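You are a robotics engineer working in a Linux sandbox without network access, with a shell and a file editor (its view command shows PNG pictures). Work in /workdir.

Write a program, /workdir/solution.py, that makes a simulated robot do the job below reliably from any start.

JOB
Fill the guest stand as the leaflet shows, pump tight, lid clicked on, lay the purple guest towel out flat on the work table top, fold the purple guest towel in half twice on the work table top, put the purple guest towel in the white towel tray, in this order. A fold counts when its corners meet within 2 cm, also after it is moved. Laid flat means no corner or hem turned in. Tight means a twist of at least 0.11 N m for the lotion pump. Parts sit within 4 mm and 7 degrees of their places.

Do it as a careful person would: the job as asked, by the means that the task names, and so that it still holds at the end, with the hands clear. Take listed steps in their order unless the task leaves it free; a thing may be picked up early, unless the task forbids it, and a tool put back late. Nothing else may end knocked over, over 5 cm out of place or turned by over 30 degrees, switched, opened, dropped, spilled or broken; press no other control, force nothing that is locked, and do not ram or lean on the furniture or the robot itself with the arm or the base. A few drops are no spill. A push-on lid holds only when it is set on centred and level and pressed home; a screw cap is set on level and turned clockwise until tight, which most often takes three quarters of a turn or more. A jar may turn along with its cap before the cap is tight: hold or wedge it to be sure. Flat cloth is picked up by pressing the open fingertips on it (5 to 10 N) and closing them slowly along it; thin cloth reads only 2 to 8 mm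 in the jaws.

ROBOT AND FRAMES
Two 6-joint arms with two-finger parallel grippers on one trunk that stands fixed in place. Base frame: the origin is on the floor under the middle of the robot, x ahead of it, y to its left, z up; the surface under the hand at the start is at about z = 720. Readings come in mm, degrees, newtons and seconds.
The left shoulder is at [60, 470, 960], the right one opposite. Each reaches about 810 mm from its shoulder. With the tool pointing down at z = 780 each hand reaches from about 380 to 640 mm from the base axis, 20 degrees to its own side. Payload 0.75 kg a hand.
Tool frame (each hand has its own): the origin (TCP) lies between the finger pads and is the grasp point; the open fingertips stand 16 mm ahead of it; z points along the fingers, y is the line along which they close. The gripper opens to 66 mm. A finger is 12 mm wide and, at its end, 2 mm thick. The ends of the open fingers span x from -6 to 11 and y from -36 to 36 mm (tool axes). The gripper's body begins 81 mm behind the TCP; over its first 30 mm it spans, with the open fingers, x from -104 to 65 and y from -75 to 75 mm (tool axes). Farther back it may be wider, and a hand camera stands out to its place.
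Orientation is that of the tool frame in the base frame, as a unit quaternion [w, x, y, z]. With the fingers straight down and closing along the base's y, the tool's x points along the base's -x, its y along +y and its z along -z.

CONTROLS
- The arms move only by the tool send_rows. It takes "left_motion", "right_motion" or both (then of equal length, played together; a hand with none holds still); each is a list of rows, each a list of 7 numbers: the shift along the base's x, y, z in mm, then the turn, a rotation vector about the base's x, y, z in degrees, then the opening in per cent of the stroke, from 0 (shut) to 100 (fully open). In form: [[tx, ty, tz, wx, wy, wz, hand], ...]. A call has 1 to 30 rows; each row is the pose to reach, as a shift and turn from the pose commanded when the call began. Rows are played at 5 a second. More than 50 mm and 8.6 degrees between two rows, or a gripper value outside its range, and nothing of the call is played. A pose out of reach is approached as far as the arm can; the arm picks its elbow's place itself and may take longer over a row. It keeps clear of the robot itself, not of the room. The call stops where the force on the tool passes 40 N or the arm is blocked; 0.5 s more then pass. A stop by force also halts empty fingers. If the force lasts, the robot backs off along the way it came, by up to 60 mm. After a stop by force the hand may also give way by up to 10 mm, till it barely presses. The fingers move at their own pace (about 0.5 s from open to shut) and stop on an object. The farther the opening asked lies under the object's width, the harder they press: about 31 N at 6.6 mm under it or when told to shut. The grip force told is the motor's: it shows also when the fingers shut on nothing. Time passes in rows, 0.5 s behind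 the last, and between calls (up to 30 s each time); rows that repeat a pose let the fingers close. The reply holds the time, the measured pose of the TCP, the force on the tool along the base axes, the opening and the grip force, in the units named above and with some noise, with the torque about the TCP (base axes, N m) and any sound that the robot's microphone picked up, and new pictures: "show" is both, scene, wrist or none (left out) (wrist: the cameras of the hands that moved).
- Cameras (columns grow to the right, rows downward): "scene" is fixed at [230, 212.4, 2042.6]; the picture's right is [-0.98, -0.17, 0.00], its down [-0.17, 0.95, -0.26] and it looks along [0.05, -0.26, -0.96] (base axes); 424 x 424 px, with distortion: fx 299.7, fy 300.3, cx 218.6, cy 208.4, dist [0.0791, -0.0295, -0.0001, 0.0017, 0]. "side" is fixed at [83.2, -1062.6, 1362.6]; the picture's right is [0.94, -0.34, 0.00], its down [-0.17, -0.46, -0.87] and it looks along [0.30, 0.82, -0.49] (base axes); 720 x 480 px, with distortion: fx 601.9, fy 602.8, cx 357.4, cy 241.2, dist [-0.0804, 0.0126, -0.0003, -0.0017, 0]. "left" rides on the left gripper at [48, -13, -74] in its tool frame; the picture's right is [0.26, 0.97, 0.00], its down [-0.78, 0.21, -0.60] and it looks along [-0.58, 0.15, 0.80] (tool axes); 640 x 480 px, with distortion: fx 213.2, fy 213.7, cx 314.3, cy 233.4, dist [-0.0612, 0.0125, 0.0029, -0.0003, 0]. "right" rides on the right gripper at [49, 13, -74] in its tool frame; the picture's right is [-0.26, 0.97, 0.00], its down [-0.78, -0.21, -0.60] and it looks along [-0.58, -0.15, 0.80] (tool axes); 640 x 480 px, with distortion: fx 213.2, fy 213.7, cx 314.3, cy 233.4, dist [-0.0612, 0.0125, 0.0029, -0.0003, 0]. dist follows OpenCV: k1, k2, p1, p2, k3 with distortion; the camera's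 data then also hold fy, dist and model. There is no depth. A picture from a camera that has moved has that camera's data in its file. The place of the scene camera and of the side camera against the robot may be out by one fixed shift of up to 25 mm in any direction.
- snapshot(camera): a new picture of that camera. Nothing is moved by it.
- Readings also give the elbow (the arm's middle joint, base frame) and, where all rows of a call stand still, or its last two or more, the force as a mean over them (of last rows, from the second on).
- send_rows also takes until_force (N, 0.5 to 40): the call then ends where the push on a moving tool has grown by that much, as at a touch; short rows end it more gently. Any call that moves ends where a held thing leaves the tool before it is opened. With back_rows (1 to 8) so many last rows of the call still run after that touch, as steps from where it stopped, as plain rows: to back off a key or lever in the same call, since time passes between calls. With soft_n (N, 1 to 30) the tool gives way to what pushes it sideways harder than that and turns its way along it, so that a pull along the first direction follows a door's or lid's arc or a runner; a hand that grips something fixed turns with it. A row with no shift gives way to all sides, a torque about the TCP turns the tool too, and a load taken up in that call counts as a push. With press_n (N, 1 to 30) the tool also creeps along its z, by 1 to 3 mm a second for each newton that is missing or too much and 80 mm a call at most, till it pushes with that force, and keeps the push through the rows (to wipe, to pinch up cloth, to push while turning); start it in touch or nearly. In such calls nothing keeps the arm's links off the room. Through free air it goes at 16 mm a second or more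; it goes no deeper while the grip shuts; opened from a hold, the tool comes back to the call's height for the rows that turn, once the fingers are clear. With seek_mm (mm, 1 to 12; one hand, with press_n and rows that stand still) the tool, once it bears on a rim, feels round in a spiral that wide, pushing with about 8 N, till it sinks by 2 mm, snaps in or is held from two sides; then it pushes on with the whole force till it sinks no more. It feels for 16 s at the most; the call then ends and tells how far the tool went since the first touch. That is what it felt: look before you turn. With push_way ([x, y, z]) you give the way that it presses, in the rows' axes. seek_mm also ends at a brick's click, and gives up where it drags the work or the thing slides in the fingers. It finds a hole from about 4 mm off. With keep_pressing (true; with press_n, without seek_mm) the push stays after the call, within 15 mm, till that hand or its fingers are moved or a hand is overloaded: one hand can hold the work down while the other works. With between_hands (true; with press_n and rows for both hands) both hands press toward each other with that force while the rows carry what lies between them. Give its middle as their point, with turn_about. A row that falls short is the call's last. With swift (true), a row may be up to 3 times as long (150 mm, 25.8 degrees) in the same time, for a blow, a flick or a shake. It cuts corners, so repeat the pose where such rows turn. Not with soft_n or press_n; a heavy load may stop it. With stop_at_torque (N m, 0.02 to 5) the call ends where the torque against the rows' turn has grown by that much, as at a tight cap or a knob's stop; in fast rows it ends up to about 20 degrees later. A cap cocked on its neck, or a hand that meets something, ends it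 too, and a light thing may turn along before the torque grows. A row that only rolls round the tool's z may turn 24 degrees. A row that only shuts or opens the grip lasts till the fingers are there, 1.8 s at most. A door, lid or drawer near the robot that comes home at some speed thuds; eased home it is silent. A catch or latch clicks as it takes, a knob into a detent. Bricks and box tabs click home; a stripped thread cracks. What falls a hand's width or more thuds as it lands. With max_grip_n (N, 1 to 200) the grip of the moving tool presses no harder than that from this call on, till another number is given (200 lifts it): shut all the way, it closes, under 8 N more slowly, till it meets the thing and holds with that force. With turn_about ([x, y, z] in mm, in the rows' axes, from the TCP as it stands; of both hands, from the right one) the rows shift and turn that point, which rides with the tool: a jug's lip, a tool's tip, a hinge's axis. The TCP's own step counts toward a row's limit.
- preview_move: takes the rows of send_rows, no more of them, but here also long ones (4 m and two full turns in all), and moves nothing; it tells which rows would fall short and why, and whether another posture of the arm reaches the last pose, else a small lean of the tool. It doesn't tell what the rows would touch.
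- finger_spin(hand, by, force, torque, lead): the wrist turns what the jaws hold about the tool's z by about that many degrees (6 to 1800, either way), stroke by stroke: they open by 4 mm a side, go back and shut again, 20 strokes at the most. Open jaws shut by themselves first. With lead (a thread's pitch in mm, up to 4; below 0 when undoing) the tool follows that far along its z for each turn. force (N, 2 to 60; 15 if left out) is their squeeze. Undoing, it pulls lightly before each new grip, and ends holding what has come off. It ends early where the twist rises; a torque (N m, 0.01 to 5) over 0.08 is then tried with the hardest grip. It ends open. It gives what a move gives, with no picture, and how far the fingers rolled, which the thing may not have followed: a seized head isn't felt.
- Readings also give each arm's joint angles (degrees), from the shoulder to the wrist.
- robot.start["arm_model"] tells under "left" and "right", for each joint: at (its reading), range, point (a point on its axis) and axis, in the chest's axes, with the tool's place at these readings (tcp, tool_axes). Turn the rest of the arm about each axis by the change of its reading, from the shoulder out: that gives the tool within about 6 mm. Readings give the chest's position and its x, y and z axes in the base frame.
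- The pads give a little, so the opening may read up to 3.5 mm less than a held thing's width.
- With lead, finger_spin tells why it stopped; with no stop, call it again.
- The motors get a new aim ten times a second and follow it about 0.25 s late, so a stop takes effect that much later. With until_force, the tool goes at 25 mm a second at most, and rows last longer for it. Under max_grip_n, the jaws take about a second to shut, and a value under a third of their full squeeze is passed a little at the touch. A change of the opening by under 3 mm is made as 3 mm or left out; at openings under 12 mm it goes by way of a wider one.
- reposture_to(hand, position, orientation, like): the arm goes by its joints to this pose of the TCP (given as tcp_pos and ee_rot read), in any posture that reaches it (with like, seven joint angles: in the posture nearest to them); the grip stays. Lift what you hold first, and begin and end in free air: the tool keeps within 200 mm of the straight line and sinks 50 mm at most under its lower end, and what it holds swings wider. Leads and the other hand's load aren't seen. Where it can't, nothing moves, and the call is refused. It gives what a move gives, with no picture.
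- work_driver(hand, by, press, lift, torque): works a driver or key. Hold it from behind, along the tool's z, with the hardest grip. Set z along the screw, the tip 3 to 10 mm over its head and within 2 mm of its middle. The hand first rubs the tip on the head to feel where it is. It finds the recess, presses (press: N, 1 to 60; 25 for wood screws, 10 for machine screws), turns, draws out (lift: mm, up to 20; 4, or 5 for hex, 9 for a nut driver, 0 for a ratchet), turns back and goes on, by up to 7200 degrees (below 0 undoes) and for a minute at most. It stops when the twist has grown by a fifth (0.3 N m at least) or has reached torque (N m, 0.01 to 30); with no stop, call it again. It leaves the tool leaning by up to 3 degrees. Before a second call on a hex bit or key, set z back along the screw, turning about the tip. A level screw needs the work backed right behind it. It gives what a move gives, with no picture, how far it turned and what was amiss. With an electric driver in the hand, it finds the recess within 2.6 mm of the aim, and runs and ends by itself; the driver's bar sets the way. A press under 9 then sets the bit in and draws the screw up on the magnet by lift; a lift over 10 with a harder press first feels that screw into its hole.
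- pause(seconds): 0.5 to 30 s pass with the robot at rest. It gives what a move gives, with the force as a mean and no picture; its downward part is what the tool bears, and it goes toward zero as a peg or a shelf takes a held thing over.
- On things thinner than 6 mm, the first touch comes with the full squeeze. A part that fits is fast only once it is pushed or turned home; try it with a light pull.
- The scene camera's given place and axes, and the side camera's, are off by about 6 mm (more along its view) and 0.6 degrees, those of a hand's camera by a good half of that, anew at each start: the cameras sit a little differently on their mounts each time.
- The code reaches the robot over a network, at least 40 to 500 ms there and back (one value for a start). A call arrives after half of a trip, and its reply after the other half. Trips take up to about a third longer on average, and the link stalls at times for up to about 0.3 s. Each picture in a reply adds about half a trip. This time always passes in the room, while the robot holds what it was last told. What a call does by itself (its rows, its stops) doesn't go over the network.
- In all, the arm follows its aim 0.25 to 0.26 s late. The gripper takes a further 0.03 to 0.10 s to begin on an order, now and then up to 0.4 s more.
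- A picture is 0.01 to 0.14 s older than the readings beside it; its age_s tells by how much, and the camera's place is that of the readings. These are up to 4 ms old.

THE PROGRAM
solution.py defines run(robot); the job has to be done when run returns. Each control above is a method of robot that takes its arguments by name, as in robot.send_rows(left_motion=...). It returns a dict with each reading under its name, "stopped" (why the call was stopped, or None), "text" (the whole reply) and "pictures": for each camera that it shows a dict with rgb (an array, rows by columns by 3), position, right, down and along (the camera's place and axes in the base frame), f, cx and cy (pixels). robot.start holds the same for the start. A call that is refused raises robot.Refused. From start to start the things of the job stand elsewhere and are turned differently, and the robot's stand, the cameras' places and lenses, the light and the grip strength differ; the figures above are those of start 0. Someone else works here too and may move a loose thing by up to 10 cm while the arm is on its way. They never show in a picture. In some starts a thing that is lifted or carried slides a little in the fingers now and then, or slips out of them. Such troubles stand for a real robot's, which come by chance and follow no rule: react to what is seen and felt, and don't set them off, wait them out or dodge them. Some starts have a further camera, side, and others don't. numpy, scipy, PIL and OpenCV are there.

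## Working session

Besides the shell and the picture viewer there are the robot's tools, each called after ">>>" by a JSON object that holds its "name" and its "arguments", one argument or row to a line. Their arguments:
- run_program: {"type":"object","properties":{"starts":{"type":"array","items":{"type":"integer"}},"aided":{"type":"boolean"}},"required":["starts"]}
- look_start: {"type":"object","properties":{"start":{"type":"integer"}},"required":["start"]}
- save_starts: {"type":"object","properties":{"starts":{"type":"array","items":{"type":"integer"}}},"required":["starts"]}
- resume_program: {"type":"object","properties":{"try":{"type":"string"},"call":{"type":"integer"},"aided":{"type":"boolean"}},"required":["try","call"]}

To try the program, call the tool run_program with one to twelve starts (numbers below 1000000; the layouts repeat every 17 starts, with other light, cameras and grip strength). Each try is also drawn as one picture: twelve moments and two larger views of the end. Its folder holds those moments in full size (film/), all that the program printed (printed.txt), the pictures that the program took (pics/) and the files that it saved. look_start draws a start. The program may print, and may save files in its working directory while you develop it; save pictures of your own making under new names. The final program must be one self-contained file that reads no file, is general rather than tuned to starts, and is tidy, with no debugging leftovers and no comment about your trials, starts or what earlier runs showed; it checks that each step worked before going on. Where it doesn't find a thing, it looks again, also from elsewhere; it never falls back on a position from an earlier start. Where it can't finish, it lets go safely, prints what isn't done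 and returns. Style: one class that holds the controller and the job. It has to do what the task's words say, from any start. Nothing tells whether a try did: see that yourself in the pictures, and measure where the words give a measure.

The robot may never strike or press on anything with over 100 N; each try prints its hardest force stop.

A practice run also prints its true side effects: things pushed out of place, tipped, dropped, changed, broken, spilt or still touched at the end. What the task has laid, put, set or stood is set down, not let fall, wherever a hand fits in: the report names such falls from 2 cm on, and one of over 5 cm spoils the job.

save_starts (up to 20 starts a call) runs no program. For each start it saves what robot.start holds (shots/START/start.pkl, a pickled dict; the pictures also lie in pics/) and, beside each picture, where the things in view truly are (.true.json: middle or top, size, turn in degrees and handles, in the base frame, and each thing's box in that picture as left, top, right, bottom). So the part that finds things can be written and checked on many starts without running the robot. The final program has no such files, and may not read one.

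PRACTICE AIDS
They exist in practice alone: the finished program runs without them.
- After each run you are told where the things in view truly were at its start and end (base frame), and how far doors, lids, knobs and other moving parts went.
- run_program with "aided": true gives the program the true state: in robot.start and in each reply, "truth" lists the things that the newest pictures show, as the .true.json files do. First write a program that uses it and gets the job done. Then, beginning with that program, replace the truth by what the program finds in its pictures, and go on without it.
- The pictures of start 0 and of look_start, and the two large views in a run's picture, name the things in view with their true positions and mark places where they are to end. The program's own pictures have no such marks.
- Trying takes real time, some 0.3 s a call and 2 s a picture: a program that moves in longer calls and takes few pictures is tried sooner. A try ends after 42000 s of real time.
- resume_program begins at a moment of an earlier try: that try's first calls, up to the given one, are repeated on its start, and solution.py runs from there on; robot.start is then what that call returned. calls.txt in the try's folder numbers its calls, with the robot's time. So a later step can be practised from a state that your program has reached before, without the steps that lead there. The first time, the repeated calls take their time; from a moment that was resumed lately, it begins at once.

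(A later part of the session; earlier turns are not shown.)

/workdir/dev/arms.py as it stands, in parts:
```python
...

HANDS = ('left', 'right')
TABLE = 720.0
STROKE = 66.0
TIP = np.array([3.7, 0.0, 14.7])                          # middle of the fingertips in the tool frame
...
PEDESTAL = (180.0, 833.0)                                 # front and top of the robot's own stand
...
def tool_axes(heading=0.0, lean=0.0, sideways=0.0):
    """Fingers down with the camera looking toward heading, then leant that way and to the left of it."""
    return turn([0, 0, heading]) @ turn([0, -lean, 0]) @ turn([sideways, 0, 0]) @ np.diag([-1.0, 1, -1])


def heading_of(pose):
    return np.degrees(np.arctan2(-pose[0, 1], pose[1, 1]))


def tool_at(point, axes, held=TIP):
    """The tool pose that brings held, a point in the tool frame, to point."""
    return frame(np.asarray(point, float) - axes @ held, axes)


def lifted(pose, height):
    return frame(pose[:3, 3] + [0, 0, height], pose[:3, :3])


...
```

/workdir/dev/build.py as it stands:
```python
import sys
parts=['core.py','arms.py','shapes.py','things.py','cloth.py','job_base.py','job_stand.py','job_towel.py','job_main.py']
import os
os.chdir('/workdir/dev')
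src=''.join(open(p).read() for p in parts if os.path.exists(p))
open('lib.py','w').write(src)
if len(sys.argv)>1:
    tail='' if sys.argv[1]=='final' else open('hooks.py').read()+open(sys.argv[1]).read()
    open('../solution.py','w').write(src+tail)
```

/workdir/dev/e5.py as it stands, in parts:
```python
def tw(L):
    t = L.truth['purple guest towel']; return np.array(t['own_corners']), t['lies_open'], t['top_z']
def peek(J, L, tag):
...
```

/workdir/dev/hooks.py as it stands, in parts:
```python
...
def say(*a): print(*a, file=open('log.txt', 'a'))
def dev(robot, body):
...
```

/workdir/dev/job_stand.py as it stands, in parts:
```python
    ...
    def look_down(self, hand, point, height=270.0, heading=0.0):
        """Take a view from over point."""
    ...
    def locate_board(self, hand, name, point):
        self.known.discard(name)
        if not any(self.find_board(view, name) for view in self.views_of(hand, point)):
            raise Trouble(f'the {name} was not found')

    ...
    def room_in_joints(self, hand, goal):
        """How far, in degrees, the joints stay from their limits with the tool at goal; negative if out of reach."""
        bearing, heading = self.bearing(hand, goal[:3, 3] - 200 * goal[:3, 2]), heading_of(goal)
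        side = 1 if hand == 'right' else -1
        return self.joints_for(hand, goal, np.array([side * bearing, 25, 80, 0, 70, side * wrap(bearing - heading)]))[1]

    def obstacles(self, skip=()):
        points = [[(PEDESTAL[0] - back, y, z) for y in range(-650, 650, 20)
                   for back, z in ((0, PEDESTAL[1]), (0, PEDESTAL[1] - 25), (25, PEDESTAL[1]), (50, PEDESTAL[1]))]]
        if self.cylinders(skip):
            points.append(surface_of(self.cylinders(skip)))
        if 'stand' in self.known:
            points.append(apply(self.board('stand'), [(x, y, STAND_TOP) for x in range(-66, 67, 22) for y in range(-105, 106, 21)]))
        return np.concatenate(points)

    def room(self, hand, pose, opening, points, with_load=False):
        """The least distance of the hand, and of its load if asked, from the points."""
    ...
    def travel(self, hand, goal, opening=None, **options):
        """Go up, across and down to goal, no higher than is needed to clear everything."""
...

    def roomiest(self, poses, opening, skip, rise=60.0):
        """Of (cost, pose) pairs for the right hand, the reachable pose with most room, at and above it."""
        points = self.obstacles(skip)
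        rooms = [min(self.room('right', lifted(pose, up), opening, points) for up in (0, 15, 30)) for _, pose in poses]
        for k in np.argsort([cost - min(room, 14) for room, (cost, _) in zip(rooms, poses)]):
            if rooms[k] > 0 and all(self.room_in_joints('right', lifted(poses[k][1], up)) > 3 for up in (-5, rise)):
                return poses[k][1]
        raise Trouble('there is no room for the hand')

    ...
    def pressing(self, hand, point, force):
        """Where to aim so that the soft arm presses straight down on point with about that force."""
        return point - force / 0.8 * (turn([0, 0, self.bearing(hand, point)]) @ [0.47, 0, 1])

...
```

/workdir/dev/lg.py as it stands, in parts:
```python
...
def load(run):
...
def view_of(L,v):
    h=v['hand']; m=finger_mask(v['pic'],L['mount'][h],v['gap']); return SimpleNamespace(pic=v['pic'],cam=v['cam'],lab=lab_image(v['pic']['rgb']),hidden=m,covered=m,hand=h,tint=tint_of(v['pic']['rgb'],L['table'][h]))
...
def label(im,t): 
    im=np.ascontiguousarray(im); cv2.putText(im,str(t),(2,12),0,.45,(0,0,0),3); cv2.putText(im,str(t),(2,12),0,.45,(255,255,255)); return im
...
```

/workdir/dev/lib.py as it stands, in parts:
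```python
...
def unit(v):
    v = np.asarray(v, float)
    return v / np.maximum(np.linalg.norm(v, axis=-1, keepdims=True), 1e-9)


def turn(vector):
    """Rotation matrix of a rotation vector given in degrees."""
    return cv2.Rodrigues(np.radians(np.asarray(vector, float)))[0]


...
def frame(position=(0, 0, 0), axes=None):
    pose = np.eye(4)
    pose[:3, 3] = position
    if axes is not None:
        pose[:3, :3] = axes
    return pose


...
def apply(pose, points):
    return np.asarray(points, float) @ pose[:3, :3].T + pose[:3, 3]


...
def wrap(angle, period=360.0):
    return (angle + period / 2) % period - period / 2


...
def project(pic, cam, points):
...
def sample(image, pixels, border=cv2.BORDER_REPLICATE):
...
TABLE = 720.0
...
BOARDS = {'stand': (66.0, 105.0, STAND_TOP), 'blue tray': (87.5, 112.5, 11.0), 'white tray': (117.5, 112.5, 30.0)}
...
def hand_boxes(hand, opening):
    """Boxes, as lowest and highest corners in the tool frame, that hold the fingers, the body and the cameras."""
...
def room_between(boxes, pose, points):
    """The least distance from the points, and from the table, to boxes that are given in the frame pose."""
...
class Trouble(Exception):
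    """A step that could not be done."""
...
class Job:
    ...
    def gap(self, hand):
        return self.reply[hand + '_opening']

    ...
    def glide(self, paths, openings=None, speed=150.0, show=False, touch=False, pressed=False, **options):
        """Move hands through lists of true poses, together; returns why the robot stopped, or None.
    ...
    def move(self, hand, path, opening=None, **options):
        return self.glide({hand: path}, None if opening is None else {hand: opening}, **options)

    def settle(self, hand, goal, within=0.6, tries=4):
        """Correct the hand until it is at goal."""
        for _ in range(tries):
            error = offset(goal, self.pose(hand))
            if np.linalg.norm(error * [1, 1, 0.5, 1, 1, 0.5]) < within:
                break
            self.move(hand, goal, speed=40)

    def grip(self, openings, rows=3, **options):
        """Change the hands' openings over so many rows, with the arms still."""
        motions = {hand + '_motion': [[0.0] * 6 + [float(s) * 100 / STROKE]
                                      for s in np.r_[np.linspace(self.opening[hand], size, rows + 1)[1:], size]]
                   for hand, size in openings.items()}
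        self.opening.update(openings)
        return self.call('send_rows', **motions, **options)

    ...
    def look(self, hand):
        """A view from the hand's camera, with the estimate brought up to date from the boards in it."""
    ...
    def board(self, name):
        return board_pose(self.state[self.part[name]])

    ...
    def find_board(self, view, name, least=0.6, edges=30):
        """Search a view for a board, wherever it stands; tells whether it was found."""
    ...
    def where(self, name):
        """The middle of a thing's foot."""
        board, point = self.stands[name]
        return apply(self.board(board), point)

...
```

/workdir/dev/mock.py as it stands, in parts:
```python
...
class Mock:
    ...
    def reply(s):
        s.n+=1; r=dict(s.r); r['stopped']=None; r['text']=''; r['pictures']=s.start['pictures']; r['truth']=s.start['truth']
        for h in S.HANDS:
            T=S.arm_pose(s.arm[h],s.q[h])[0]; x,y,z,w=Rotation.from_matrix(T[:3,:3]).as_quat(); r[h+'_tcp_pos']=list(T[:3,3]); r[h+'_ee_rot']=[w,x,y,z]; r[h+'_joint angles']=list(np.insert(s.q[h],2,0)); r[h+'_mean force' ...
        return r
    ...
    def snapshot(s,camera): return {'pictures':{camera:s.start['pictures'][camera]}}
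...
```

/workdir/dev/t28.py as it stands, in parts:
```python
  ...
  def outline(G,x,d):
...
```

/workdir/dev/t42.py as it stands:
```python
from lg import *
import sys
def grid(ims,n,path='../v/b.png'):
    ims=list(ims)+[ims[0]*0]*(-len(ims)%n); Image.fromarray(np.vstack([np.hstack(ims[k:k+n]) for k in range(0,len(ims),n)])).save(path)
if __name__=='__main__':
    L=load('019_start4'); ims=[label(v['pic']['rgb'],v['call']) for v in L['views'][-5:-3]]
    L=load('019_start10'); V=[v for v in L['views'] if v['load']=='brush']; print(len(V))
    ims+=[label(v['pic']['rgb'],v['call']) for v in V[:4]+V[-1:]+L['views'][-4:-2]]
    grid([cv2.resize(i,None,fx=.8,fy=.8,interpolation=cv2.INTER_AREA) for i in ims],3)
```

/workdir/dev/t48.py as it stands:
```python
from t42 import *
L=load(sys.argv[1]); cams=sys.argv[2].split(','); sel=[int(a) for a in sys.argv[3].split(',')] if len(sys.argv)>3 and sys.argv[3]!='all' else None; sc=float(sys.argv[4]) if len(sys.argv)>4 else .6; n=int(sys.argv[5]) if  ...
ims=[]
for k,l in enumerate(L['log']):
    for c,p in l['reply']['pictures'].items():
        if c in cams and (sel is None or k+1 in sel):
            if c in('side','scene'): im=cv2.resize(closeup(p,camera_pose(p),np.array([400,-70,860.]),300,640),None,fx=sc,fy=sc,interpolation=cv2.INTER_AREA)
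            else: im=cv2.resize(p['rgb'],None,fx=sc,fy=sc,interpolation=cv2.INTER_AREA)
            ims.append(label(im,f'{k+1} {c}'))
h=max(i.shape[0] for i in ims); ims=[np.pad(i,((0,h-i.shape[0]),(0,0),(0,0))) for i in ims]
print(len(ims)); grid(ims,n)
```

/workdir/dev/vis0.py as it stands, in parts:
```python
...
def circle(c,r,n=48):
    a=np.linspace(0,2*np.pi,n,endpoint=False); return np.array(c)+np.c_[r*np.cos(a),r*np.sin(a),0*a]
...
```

View /workdir/v/a.png

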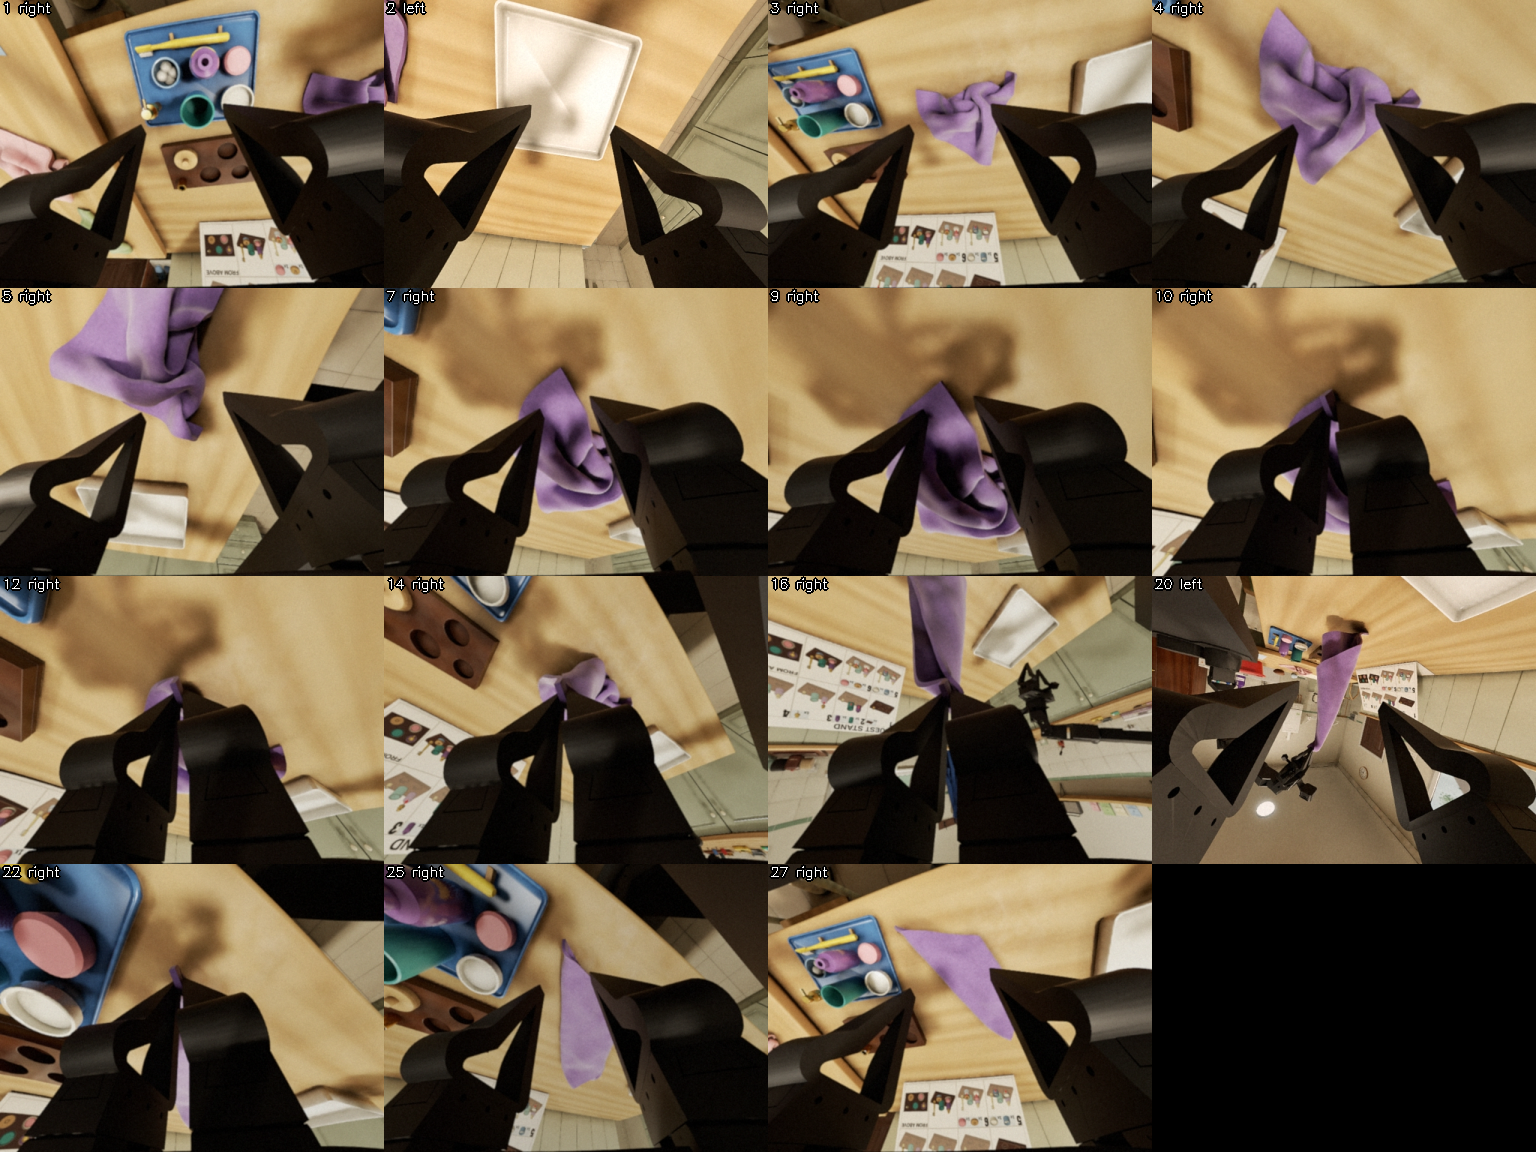

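View /workdir/v/b.png

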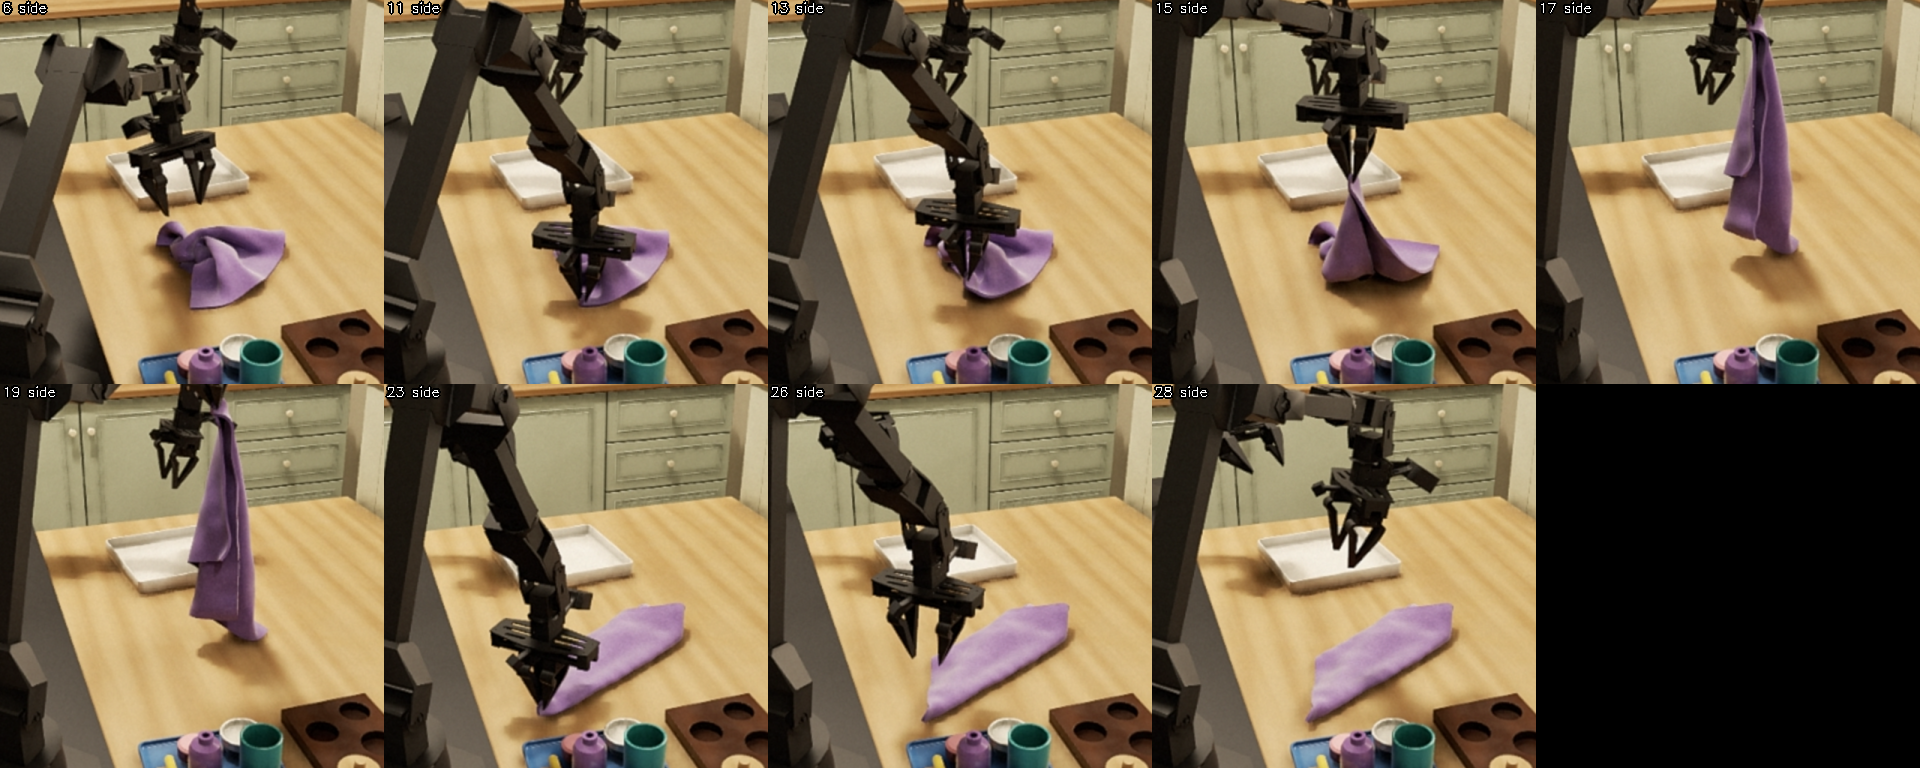

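```bash
cd /workdir/dev
cat > cloth.py <<'E'


# ---------------------------------------------------------------- the towel

LONG, SHORT = 330.0, 220.0
CELL = 2.0
GRID = np.stack(np.meshgrid(np.arange(130, 850, CELL), np.arange(-560, 560, CELL), indexing='ij'), -1)


def purple(tint):
    """From 0 to 1: how much of each pixel is the towel's colour."""
    return np.clip(np.minimum((tint[..., 1] + tint[..., 0] - 0.1) / 0.6, (tint[..., 0] + 0.3) / 0.2), 0, 1)


def towel_outline(views, level=TABLE + 3):
    """The towel's outline from above, counterclockwise in steps of CELL, and which of its points border on what no view shows."""
    cloth, seen = np.ones(GRID.shape[:2], np.float32), np.zeros(GRID.shape[:2], bool)
    for view in views:
        pixels = project(view.pic, view.cam, np.dstack([GRID, np.full(GRID.shape[:2], level)]))
        shown = sample(1 - view.hidden, pixels, cv2.BORDER_CONSTANT) > 0
        cloth, seen = np.where(shown, np.minimum(cloth, sample(purple(view.tint), pixels)), cloth), seen | shown
    mask = cv2.morphologyEx((seen & (cloth > 0.5)).astype(np.uint8), cv2.MORPH_CLOSE, np.ones((3, 3), np.uint8))
    contours = cv2.findContours(mask, cv2.RETR_EXTERNAL, cv2.CHAIN_APPROX_NONE)[0]
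    if not contours:
        return np.zeros((0, 2)), np.zeros(0, bool)
    columns, rows = max(contours, key=cv2.contourArea)[:, 0].T
    points, unsure = GRID[rows, columns], cv2.dilate(1 - seen.astype(np.uint8), np.ones((5, 5), np.uint8))[rows, columns]
    points = sum(np.roll(points, k, 0) for k in (-1, 0, 1)) / 3
    along = np.r_[0, np.cumsum(np.linalg.norm(np.roll(points, -1, 0) - points, axis=1))]
    even = [np.interp(np.arange(0, along[-1], CELL), along[:-1], v, period=along[-1]) for v in (*points.T, unsure)]
    return np.stack(even[:2], 1), even[2] > 0


def cross(a, b):
    return a[..., 0] * b[..., 1] - a[..., 1] * b[..., 0]


def area_of(outline):
    return cross(outline, np.roll(outline, -1, 0)).sum() / 2


def corners_of(outline, unsure):
    """The outline's corners, each with its place, its two edges' directions, its angle and how cleanly it is cut."""
    def ahead(steps):
        return np.roll(outline, -steps, 0) - outline

    angles = np.degrees(np.arctan2(cross(ahead(9), ahead(-9)), (ahead(9) * ahead(-9)).sum(1))) % 360
    corners = []
    for k in np.flatnonzero((angles < 130) & (angles <= np.min([np.roll(angles, s) for s in range(-10, 11)], axis=0))):
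        sides = [outline[(k + sign * np.arange(3, 19)) % len(outline)] for sign in (1, -1)]
        if unsure[(k + np.arange(-8, 9)) % len(outline)].any():
            continue
        edges = unit([side[-5:].mean(0) - side[:5].mean(0) for side in sides])
        rough = max(np.abs(cross(side - side.mean(0), edge)).max() for side, edge in zip(sides, edges))
        angle = np.degrees(np.arctan2(cross(*edges), edges[0] @ edges[1])) % 360
        blunt, point = 0.0, outline[k]
        if 40 < angle < 140:
            meeting = sides[0].mean(0) + edges[0] * cross(sides[1].mean(0) - sides[0].mean(0), edges[1]) / cross(*edges)
            blunt = np.linalg.norm(meeting - point)
        corners.append(SimpleNamespace(point=point, edges=edges, inward=unit(edges.sum(0)), angle=angle, flaw=rough + blunt))
    return corners
E
python3 build.py; cat > t49.py <<'E'
from t42 import *
def ortho(v,box=(180,640,-400,250),s=1.0,level=723):
    x,y=np.meshgrid(np.arange(box[1],box[0],-1/s),np.arange(box[3],box[2],-1/s),indexing='ij')
    px=project(v.pic,v.cam,np.stack([x,y,level+0*x],-1)); im=sample(v.pic['rgb'],px,cv2.BORDER_CONSTANT); ok=sample(1-v.hidden,px,cv2.BORDER_CONSTANT)>0
    return im,ok
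def mapim(vs,truth=None,box=(180,640,-400,250),s=1.0,level=723,tag='',verbose=True):
    im,ok=ortho(vs[0],box,s,level)
    for v in vs[1:]:
        a,b=ortho(v,box,s,level); im[~ok]=a[~ok]; ok|=b
    im=np.ascontiguousarray(im); P=lambda p:(int(round((box[3]-p[1])*s)),int(round((box[1]-p[0])*s)))
    o,u=towel_outline(vs,level)
    for p,b in zip(o[::2],u[::2]): cv2.circle(im,P(p),0,(255,0,0) if b else (0,255,0),-1)
    cs=corners_of(o,u) if len(o)>40 else []
    for c in cs:
        cv2.circle(im,P(c.point),4,(255,255,0),1); cv2.putText(im,'%d/%.0f'%(c.angle,c.flaw),P(c.point-14*c.inward),0,.4,(0,0,0),1)
    if truth is not None:
        for k,p in enumerate(truth): cv2.drawMarker(im,P(p),(255,0,0),0,7); cv2.putText(im,str(k),P(np.add(p[:2],[4,-4])),0,.35,(255,255,255),1)
    return label(im,'%s area %.2f'%(tag,area_of(o)/LONG/SHORT))
if __name__=='__main__':
    L=load(sys.argv[1]); V={v['call']:v for v in L['views']}; print(list(V))
    ims=[]
    for g in sys.argv[2].split(','):
        vs=[V[int(k)] for k in g.split('+')]; ims.append(mapim([view_of(L,v) for v in vs],vs[-1]['truth'].get('purple guest towel',{}).get('own_corners'),tag=g,s=float(sys.argv[3]) if len(sys.argv)>3 else .8))
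    grid(ims,3)
E
python3 t49.py 022_start0 3,4,3+4+5,7,27
```

```text
[0, 1, 2, 3, 4, 5, 7, 20, 27]
```

View /workdir/v/b.png

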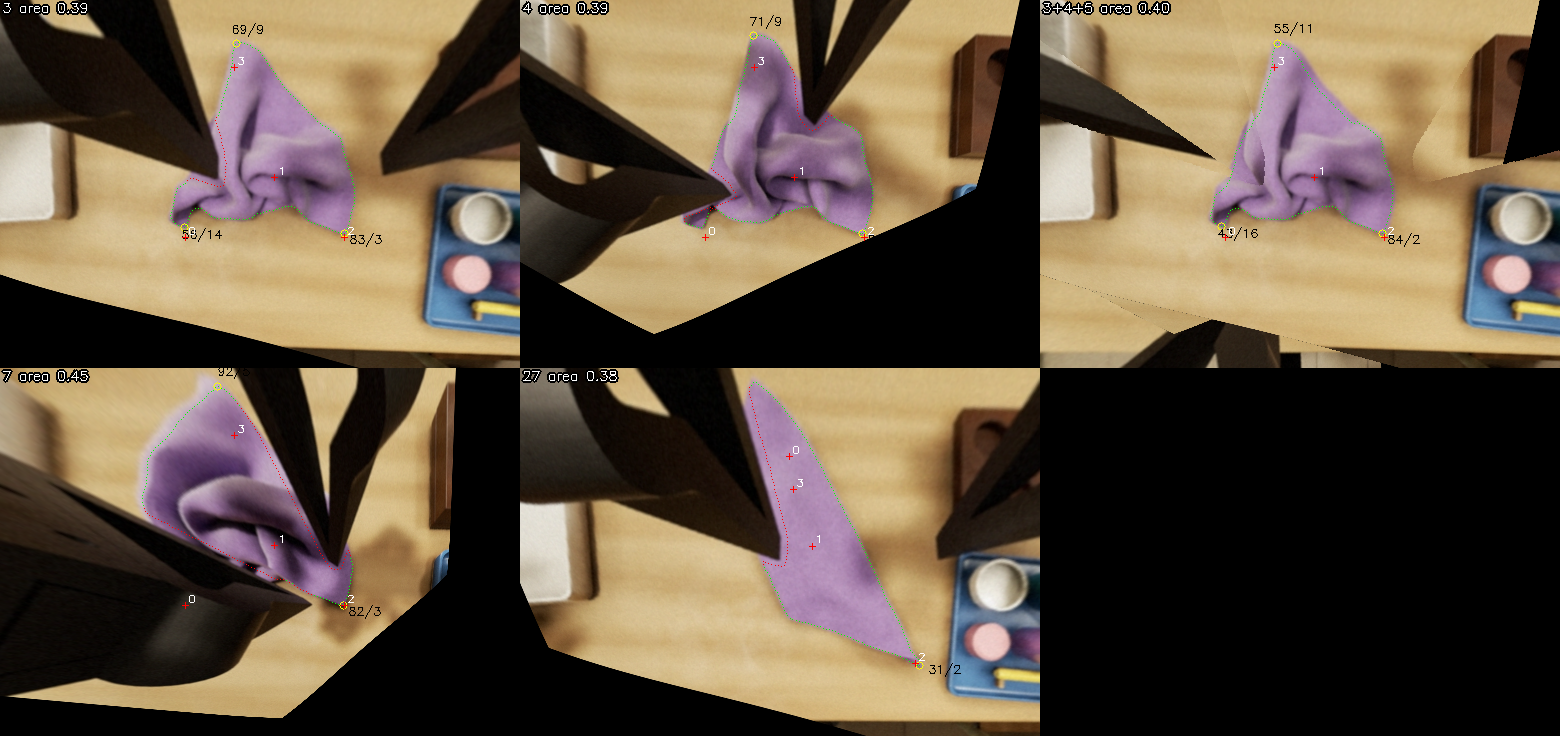

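```bash
cd /workdir/dev && python3 - <<'E'
s=open('job_stand.py').read()
s=s.replace('''    def roomiest(self, poses, opening, skip, rise=60.0):
        """Of (cost, pose) pairs for the right hand, the reachable pose with most room, at and above it."""
        points = self.obstacles(skip)
        rooms = [min(self.room('right', lifted(pose, up), opening, points) for up in (0, 15, 30)) for _, pose in poses]
        for k in np.argsort([cost - min(room, 14) for room, (cost, _) in zip(rooms, poses)]):
            if rooms[k] > 0 and all(self.room_in_joints('right', lifted(poses[k][1], up)) > 3 for up in (-5, rise)):
''','''    def roomiest(self, poses, opening, skip, rise=60.0):
        """Of (cost, pose) pairs for the right hand, the reachable pose with most room, at and above it."""
        points = self.obstacles(skip)
        rooms = [min(self.room('right', lifted(pose, up), opening, points) for up in (0, 15, 30)) for _, pose in poses]
        for k in np.argsort([cost - min(room, 14) for room, (cost, _) in zip(rooms, poses)]):
            if rooms[k] > 0 and all(self.room_in_joints('right', lifted(poses[k][1], up)) > 3 for up in (-5, rise)):
''')
s=s.replace('''        return np.concatenate(points)

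    def room(self''','''        if 'white tray' in self.known:
            points.append(self.rim('white tray'))
        return np.concatenate(points)

    def rim(self, board):
        a, b, z = BOARDS[board]
        corners = np.array([(a, -b, z), (a, b, z), (-a, b, z), (-a, -b, z)])
        return apply(self.board(board), np.linspace(corners, np.roll(corners, 1, 0), 24).reshape(-1, 3))

    def room(self''')
open('job_stand.py','w').write(s)
E
cat > job_towel.py <<'E'

    # ------------------------------------------------------------ handling cloth

    def stand_by(self, hand):
        self.travel(hand, tool_at([330, 340 * SIDE[hand], TABLE + 260], tool_axes()), STROKE)

    def free_band(self):
        """The middle of the near edge of the place where the towel has room, between the trays."""
        near = max(PEDESTAL[0] + 90, self.rim('blue tray')[:, 0].min())
        rims = [np.r_[self.rim('blue tray'), self.rim('stand')], self.rim('white tray')]
        right, left = (rim[np.abs(rim[:, 0] - near - SHORT / 2) < SHORT / 2 + 25, 1] for rim in rims)
        low, high = right.max(initial=-400) + LONG / 2 + 30, left.min(initial=400) - LONG / 2 - 35
        return np.array([near, np.clip(0, low, high) if low < high else (low + high) / 2])

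    def see_towel(self, hand, point, level=TABLE + 3):
        """The towel's outline, from as many views as it takes to see all of it."""
        views, spot = [], np.array(point[:2])
        for heading in (0, 20, -20, 40, 0):
            views.append(self.look_down(hand, spot, 320, heading * -SIDE[hand]))
            outline, unsure = towel_outline(views, level)
            if len(outline) > 100 and not unsure.any():
                break
            spot = outline[unsure].mean(0) + [25, 0] if len(outline) > 100 else point[:2] + turn([0, 0, 100 * len(views)])[:2, 0] * 130
        if len(outline) < 100:
            raise Trouble('the towel was not found')
        views[-1].tag = len(views)
        return outline, corners_of(outline, unsure)

    def cloth_grasp(self, hand, point, across, opening, leeway=20.0):
        """The pose that brings both fingertips down on point, closing about along the direction across; None if there is none."""
        bearing, points = self.bearing(hand, point), np.r_[self.obstacles(), self.rim('blue tray')]
        wanted, options = np.degrees(np.arctan2(across[1], across[0])) + 90, []
        for heading in wanted + np.arange(-180, 180, 15):
            off = abs(wrap(heading - wanted, 180))
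            options += [(off / leeway + abs(lean) / 15 + abs(wrap(heading - bearing)) / 90, heading, lean)
                        for lean in range(-24, 41, 8) if off <= 3 * leeway and abs(wrap(heading - bearing)) < 150]
        for _, heading, lean in sorted(options):
            pose = tool_at(np.r_[point[:2], TABLE + 3], tool_axes(heading, lean))
            if room_between(hand_boxes(hand, opening), lifted(pose, 8), points) > 6 and \
                    all(self.room_in_joints(hand, lifted(pose, up)) > 3 for up in (-10, 70)):
                return pose
        return None

    def aloft(self, hand, point, heading):
        """The pose with the fingertips at point that leans away from the shoulder as little as its reach allows."""
        out = turn([0, 0, self.bearing(hand, point)])
        for lean in range(0, 90, 5):
            pose = tool_at(point, turn(-lean * out[:, 1]) @ tool_axes(heading))
            if self.room_in_joints(hand, pose) > 6:
                break
        return pose

    def tips(self, hand):
        return apply(self.pose(hand), TIP)

    def press_cloth(self, poses, force, **options):
        """Bring the fingertips down on the cloth, and press."""
        self.glide({hand: frame(self.pressing(hand, pose[:3, 3] + [0, 0, 2], force), pose[:3, :3]) for hand, pose in poses.items()},
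                   speed=30, touch=True, **options)

    def pinch(self, hand, corner, across, inset, opening, leeway=20.0):
        """Take up the cloth by inset from a corner; tells whether it is held."""
        grasp = self.cloth_grasp(hand, corner.point + inset, across, opening, leeway)
        if grasp is None:
            return False
        self.travel(hand, lifted(grasp, 75), STROKE, show=True)
        near = [c.point for c in corners_of(*towel_outline([self.look(hand)])) if np.linalg.norm(c.point - corner.point) < 30]
        say('  pinch', hand, corner.point, near, 'heading', round(heading_of(grasp)), 'lean', round(np.degrees(np.arccos(-grasp[2, 2]))))
        if near:
            grasp[:2, 3] += min(near, key=lambda point: np.linalg.norm(point - corner.point)) - corner.point
        self.move(hand, lifted(grasp, 14), opening, speed=80)
        self.settle(hand, lifted(grasp, 10), 2.0, 2)
        self.press_cloth({hand: grasp}, 5, show=True)
        say('  pressed', self.tips(hand), self.reply[hand + '_force'])
        self.grip({hand: 0}, 8, show='wrist')
        self.move(hand, lifted(self.pose(hand), 15), speed=40, show=True)
        say('  closed', self.tips(hand), self.gap(hand))
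        return self.gap(hand) > 1.5

    def both(self, middle, span, height, headings):
        """Poses for both hands, span apart along y."""
        return {hand: self.aloft(hand, np.r_[middle[0], middle[1] + SIDE[hand] * span / 2, TABLE + height], headings[hand]) for hand in HANDS}

    def carry_both(self, stops, headings, **options):
        poses = [self.both(*stop, headings) for stop in stops]
        return self.glide({hand: [pose[hand] for pose in poses] for hand in HANDS}, **options)

    def span(self):
        return np.linalg.norm(self.tips('left') - self.tips('right'))
E
sed -i "s/^HANDS = ('left', 'right')/HANDS = ('left', 'right')\nSIDE = {'left': 1, 'right': -1}/" arms.py
cat >> hooks.py <<'E'
def tw(L):
    t = L.truth['purple guest towel']; return np.array(t['own_corners']), t['lies_open'], t['top_z']
def peek(J, L, tag, cam='side'):
    L.snapshot(camera=cam if cam in L.start['pictures'] else 'scene'); c, o, z = tw(L); say(tag, len(L.log), c.round().astype(int).tolist(), o, z, 'gap', J.gap('left'), J.gap('right'))
def calib(J):
    v = J.look('right'); J.find_board(v, 'blue tray'); J.find_board(v, 'stand')
    J.look_down('right', J.board('blue tray')[:3, 3]); J.look_down('right', J.board('stand')[:3, 3], 220, 40)
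    J.locate_board('left', 'white tray', [420, 280]); J.look_down('left', J.board('white tray')[:2, 3] + [-30, -130], 230, -50); J.stand_by('left')
def show_corners(o, cs): say('outline', round(area_of(o) / LONG / SHORT, 2), [(c.point.round().astype(int).tolist(), round(c.angle), round(c.flaw)) for c in cs])
E
cat > e6.py <<'E'
def perp(v): return np.array([-v[1], v[0]])
def body(J, L):
    calib(J); band = J.free_band(); say('band', band)
    o, cs = J.see_towel('right', band + [110, 0]); show_corners(o, cs)
    a = min(cs, key=lambda c: c.flaw); b = max(cs, key=lambda c: c.point[0])
    J.pinch('right', b, perp(b.inward), 20 * b.inward, 44, 40); peek(J, L, 'tip')
    h = J.heading()
    J.move('right', [lifted(J.pose('right'), 70), J.aloft('right', np.r_[470, 50, TABLE + 80], h), J.aloft('right', np.r_[450, 70, TABLE + 12], h)], speed=100)
    J.grip({'right': 40}); J.move('right', lifted(J.pose('right'), 80)); peek(J, L, 'moved')
    o, cs = J.see_towel('right', o.mean(0)); show_corners(o, cs)
    a = min(cs, key=lambda c: np.linalg.norm(c.point - a.point)); b = max(cs, key=lambda c: c.point[1] + c.point[0])
    J.pinch('right', a, perp(a.inward), 17 * a.inward, 40)
    J.pinch('left', b, perp(b.inward), 17 * b.inward, 40); peek(J, L, 'both')
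    H = {'left': -50, 'right': 50}; span = J.span() - 20; mid = band + [170, 0]
    J.glide({h: lifted(J.pose(h), 120) for h in HANDS})
    J.carry_both([(mid, span, 270)], H, speed=100); peek(J, L, 'up')
    for span in np.arange(span + 10, 345, 10):
        J.carry_both([(mid, span, 270)], H, speed=40, touch=True)
        say('span', round(span), round(J.span() - span, 1), J.reply['left_force'], J.reply['right_force'], J.gap('left'), J.gap('right'))
        if J.span() - span < -8: break
    peek(J, L, 'taut'); span = J.span() - 8
    J.carry_both([(band + [270, 0], span, 260)], H, speed=80); L.pause(seconds=1); peek(J, L, 'far')
    J.carry_both([(band + [240, 0], span, 215), (band + [130, 0], span, 110)], H, speed=80); peek(J, L, 'mid')
    J.carry_both([(band + [50, 0], span, 35), (band + [10, 0], span, 12)], H, speed=80, show=True); peek(J, L, 'laid')
    J.grip({h: 30 for h in HANDS}, 4, show='wrist'); J.glide({h: lifted(J.pose(h), 60) for h in HANDS}, show=True); peek(J, L, 'free')
    J.stand_by('left'); o, cs = J.see_towel('right', band + [110, 0]); show_corners(o, cs); peek(J, L, 'end')
def run(robot): dev(robot, body)
E
python3 build.py e6.py; cat mock.py | head -40
```

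```text
"""kinematic stand-in for smoke tests: python3 mock.py [start]"""
import sys,os,pickle,json,glob,numpy as np
sys.path.insert(0,'/workdir'); import solution as S
from scipy.spatial.transform import Rotation
class Mock:
    class Refused(Exception): pass
    def __init__(s,k):
        s.start=pickle.load(open(f'/workdir/shots/{k}/start.pkl','rb')); s.r=dict(s.start); T={}
        for f in glob.glob(f'/workdir/shots/{k}/**/*.true.json',recursive=True):
            j=json.load(open(f))
            for t in (j if isinstance(j,list) else j['things']): T[t['name']]=t
        s.start['truth']=list(T.values()); s.arm={h:S.arm_of(s.start,h) for h in S.HANDS}; s.q={h:s.arm[h]['at'] for h in S.HANDS}; s.n=0
    def reply(s):
        s.n+=1; r=dict(s.r); r['stopped']=None; r['text']=''; r['pictures']=s.start['pictures']; r['truth']=s.start['truth']
        for h in S.HANDS:
            T=S.arm_pose(s.arm[h],s.q[h])[0]; x,y,z,w=Rotation.from_matrix(T[:3,:3]).as_quat(); r[h+'_tcp_pos']=list(T[:3,3]); r[h+'_ee_rot']=[w,x,y,z]; r[h+'_joint angles']=list(np.insert(s.q[h],2,0)); r[h+'_mean force']=[0,0,0]
        return r
    def send_rows(s,**k):
        for h in S.HANDS:
            m=k.get(h+'_motion')
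            if m is None: continue
            assert 1<=len(m)<=30 and all(0<=a[6]<=100 for a in m); json.dumps(m); T0=S.arm_pose(s.arm[h],s.q[h])[0]; last=T0
            for a in m:
                T=S.nudged(T0,np.array(a[:6])); d=S.offset(T,last); assert np.linalg.norm(d[:3])<=50 and np.linalg.norm(d[3:])<=(24 if 'stop_at_torque' in k else 8.6),d; last=T
                s.q[h],room=S.arm_joints(s.arm[h],T,s.q[h])
            if room<0: print('mock: out of reach',h,T[:3,3].round(),round(room,1))
            s.r[h+'_opening']=m[-1][6]*.66
        return s.reply()
    def snapshot(s,camera): return {'pictures':{camera:s.start['pictures'][camera]}}
    def __getattr__(s,n): return lambda **k:s.reply()
os.makedirs('/tmp/mock',exist_ok=True); os.chdir('/tmp/mock'); open('log.txt','w')
m=Mock(int(sys.argv[1]) if len(sys.argv)>1 else 0); S.run(m); print('calls',m.n); t=open('log.txt').read(); print(t[t.index('Traceback'):] if 'Traceback' in t else '')
```

>>> {"name": "run_program", "arguments": {
  "starts": [0],
  "aided": true
}}

```text
start 0: the program ran to its end; ended at 183 s after 75 calls; force stops 0; side effects: none; picture: runs/023_start0/film.png
truly, at the start (base frame, mm): guest stand middle [510.0, -390.0, 745.0], turned -90.0 degrees; round soap dish middle [369.0, -325.0, 739.0], turned -94.0 degrees; round rose soap middle [304.0, -321.0, 736.0], turned -94.0 degrees; tooth mug middle [365.0, -398.0, 763.0], turned -94.0 degrees; guest toothbrush middle [263.0, -408.0, 736.0], turned -4.0 degrees; lotion flask middle [301.0, -378.0, 763.0], turned -94.0 degrees; cotton wool pot middle [302.0, -439.0, 745.0], turned -94.0 degrees; lotion pump middle [351.0, -479.0, 759.0], turned -94.0 degrees; wooden pot lid middle [478.0, -442.0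, 756.0], turned -90.0 degrees; purple guest towel middle [426.0, -70.0, 739.0], its own corners [[344.0, 19.0, 724.0], [419.0, -93.0, 723.0], [344.0, -180.0, 723.0], [556.0, -42.0, 723.0]], 30% lying open; work table top top [600.0, -38.0, 720.0], turned -90.0 degrees; guest towel tray top [456.0, 278.0, 725.0], turned -85.0 degrees; toiletries tray middle [317.0, -397.0, 745.0], turned -94.0 degrees; white towel tray middle [456.0, 278.0, 735.0], turned -85.0 degrees
truly, at the end (base frame, mm): guest stand middle [510.0, -390.0, 745.0], turned -90.0 degrees; round soap dish middle [369.0, -325.0, 739.0], turned -94.0 degrees; round rose soap middle [304.0, -321.0, 736.0], turned -94.0 degrees; tooth mug middle [365.0, -398.0, 763.0], turned -94.0 degrees; guest toothbrush middle [263.0, -408.0, 736.0], turned -4.0 degrees; lotion flask middle [301.0, -378.0, 763.0], turned -94.0 degrees; cotton wool pot middle [302.0, -439.0, 745.0], turned -94.0 degrees; lotion pump middle [351.0, -479.0, 759.0], turned -94.0 degrees; wooden pot lid middle [478.0, -442.0, 756.0], turned -90.0 degrees; purple guest towel middle [434.0, -193.0, 739.0], its own corners [[266.0, -251.0, 724.0], [345.0, -232.0, 723.0], [470.0, -207.0, 722.0], [457.0, -206.0, 736.0]], 29% lying open; work table top top [600.0, -38.0, 720.0], turned -90.0 degrees; guest towel tray top [456.0, 278.0, 725.0], turned -85.0 degrees; white towel tray middle [456.0, 278.0, 735.0], turned -85.0 degrees; toiletries tray middle [317.0, -397.0, 745.0], turned -94.0 degrees; guest stand leaflet middle [872.0, -249.0, 853.0], turned -94.0 degrees
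```

```bash
cd /workdir/dev && cat ../runs/023_start0/log.txt | cut -c1-220; python3 t48.py 023_start0 side all .55 5
```

```text
band [270.  -43.2]
outline 0.41 [([572, -45], 73, 8), ([347, 22], 19, 3), ([345, -183], 83, 4)]
  pinch right [571.5 -44.5] [array([571.4, -34.3])] heading 26 lean 24
  pressed [554.1 -41.9 726. ] [4.1, 3.6, 6.3]
  closed [551.7 -41.7 739.1] 4.8
tip 14 [[344, 19, 724], [419, -93, 723], [346, -182, 723], [555, -39, 736]] 0.29 780.0 gap 66.0 4.8
moved 18 [[353, 45, 723], [420, -91, 723], [477, -189, 723], [459, 61, 723]] 0.3 779.0 gap 66.0 39.6
outline 0.38 [([383, -127], 156, 5), ([473, -192], 90, 3), ([465, 75], 57, 6), ([422, 81], 145, 3), ([354, 41], 68, 10)]
  pinch right [353.6  40.8] [array([353.8,  43.5])] heading -7 lean 8
  pressed [370.8  38.3 730. ] [-4.1, -6.7, 8.8]
  closed [370.8  36.6 738.2] 4.1
  pinch left [464.7  75.1] [array([474.3,  75.5])] heading 37 lean 0
  pressed [425.7 118.1 751.3] [-5.5, 15.5, 24.1]
  closed [378.5 155.6 781.7] 0.0
both 34 [[352, 39, 735], [420, -90, 723], [474, -192, 723], [469, 61, 723]] 0.31 778.0 gap 0.0 4.1
up 37 [[430, -110, 990], [420, -90, 723], [473, -192, 723], [409, -67, 776]] 0.18 998.0 gap 0.0 3.9
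span 120 54.2 [-2.8, 4.0, -4.1] [8.3, 7.3, 3.4] 0.0 3.9
span 130 52.1 [0.6, -0.3, 0.1] [9.0, 7.0, 3.4] 0.0 3.9
span 140 57.3 [1.9, -1.9, 0.6] [-7.9, -7.5, -3.6] 0.0 3.9
span 150 56.1 [-3.3, 4.0, -4.0] [-7.4, -5.9, -3.9] 0.0 3.9
span 160 53.1 [0.1, 1.3, -2.1] [-2.2, -1.9, -1.3] 0.0 3.9
span 170 52.8 [5.9, -7.5, 2.6] [-3.1, -3.2, -3.0] 0.0 3.9
span 180 49.7 [-2.9, 4.1, -3.4] [1.1, 1.0, 0.0] 0.0 3.9
span 190 55.3 [-0.7, 1.3, -3.5] [-5.7, -4.9, -3.3] 0.0 3.9
span 200 53.3 [-4.1, 4.0, -3.7] [0.1, -0.4, -0.6] 0.0 3.9
span 210 52.7 [1.3, -2.0, -0.8] [-1.9, -3.0, -2.6] 0.0 3.9
span 220 51.0 [-2.0, 2.0, -2.2] [-3.7, -1.9, -1.6] 0.0 3.9
span 230 50.0 [1.0, -2.0, -1.4] [-5.5, -3.9, -3.1] 0.0 3.9
span 240 55.0 [-4.3, 5.2, -3.9] [0.7, 0.6, -2.3] 0.0 3.9
span 250 52.0 [3.7, -3.4, 1.8] [8.4, 6.2, 2.2] 0.0 3.9
span 260 51.5 [-2.8, 3.4, -3.1] [-0.2, 0.6, -0.2] 0.0 3.9
span 270 50.7 [-2.7, 3.5, -3.9] [-4.4, -3.5, -4.3] 0.0 3.9
span 280 49.6 [1.5, -1.1, -0.8] [-2.8, -1.8, -1.3] 0.0 3.9
span 290 49.6 [-1.3, 1.2, -2.5] [0.1, -0.3, -2.5] 0.0 3.9
span 300 47.2 [0.9, -1.0, -1.4] [0.8, 0.7, -1.3] 0.0 3.9
span 310 46.2 [1.4, -0.7, -1.1] [2.3, 1.8, 0.8] 0.0 3.9
span 320 46.6 [-0.5, 0.4, -1.8] [0.6, 0.0, 1.0] 0.0 3.9
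span 330 46.8 [-1.5, 1.7, -1.9] [1.4, 0.9, -1.1] 0.0 3.9
span 340 45.8 [-1.6, 1.5, -3.5] [7.7, 4.7, 1.7] 0.0 3.9
taut 61 [[432, -224, 993], [409, -94, 723], [492, -200, 723], [411, -139, 786]] 0.17 1002.0 gap 0.0 3.9
far 64 [[531, -244, 986], [395, -232, 723], [507, -204, 723], [498, -199, 775]] 0.23 994.0 gap 0.0 3.9
mid 66 [[394, -243, 836], [393, -232, 723], [507, -204, 723], [501, -205, 738]] 0.26 844.0 gap 0.0 3.9
laid 68 [[271, -247, 735], [344, -232, 723], [470, -207, 722], [457, -206, 735]] 0.27 771.0 gap 0.0 3.9
free 71 [[266, -250, 723], [345, -233, 723], [470, -207, 722], [457, -206, 736]] 0.29 770.0 gap 29.7 30.4
outline 0.37 [([263, -254], 78, 5), ([361, -273], 180, 5), ([535, -168], 114, 17), ([564, -134], 93, 3)]
end 75 [[266, -251, 724], [345, -232, 723], [470, -207, 722], [457, -206, 736]] 0.29 770.0 gap 32.7 63.5
10
```

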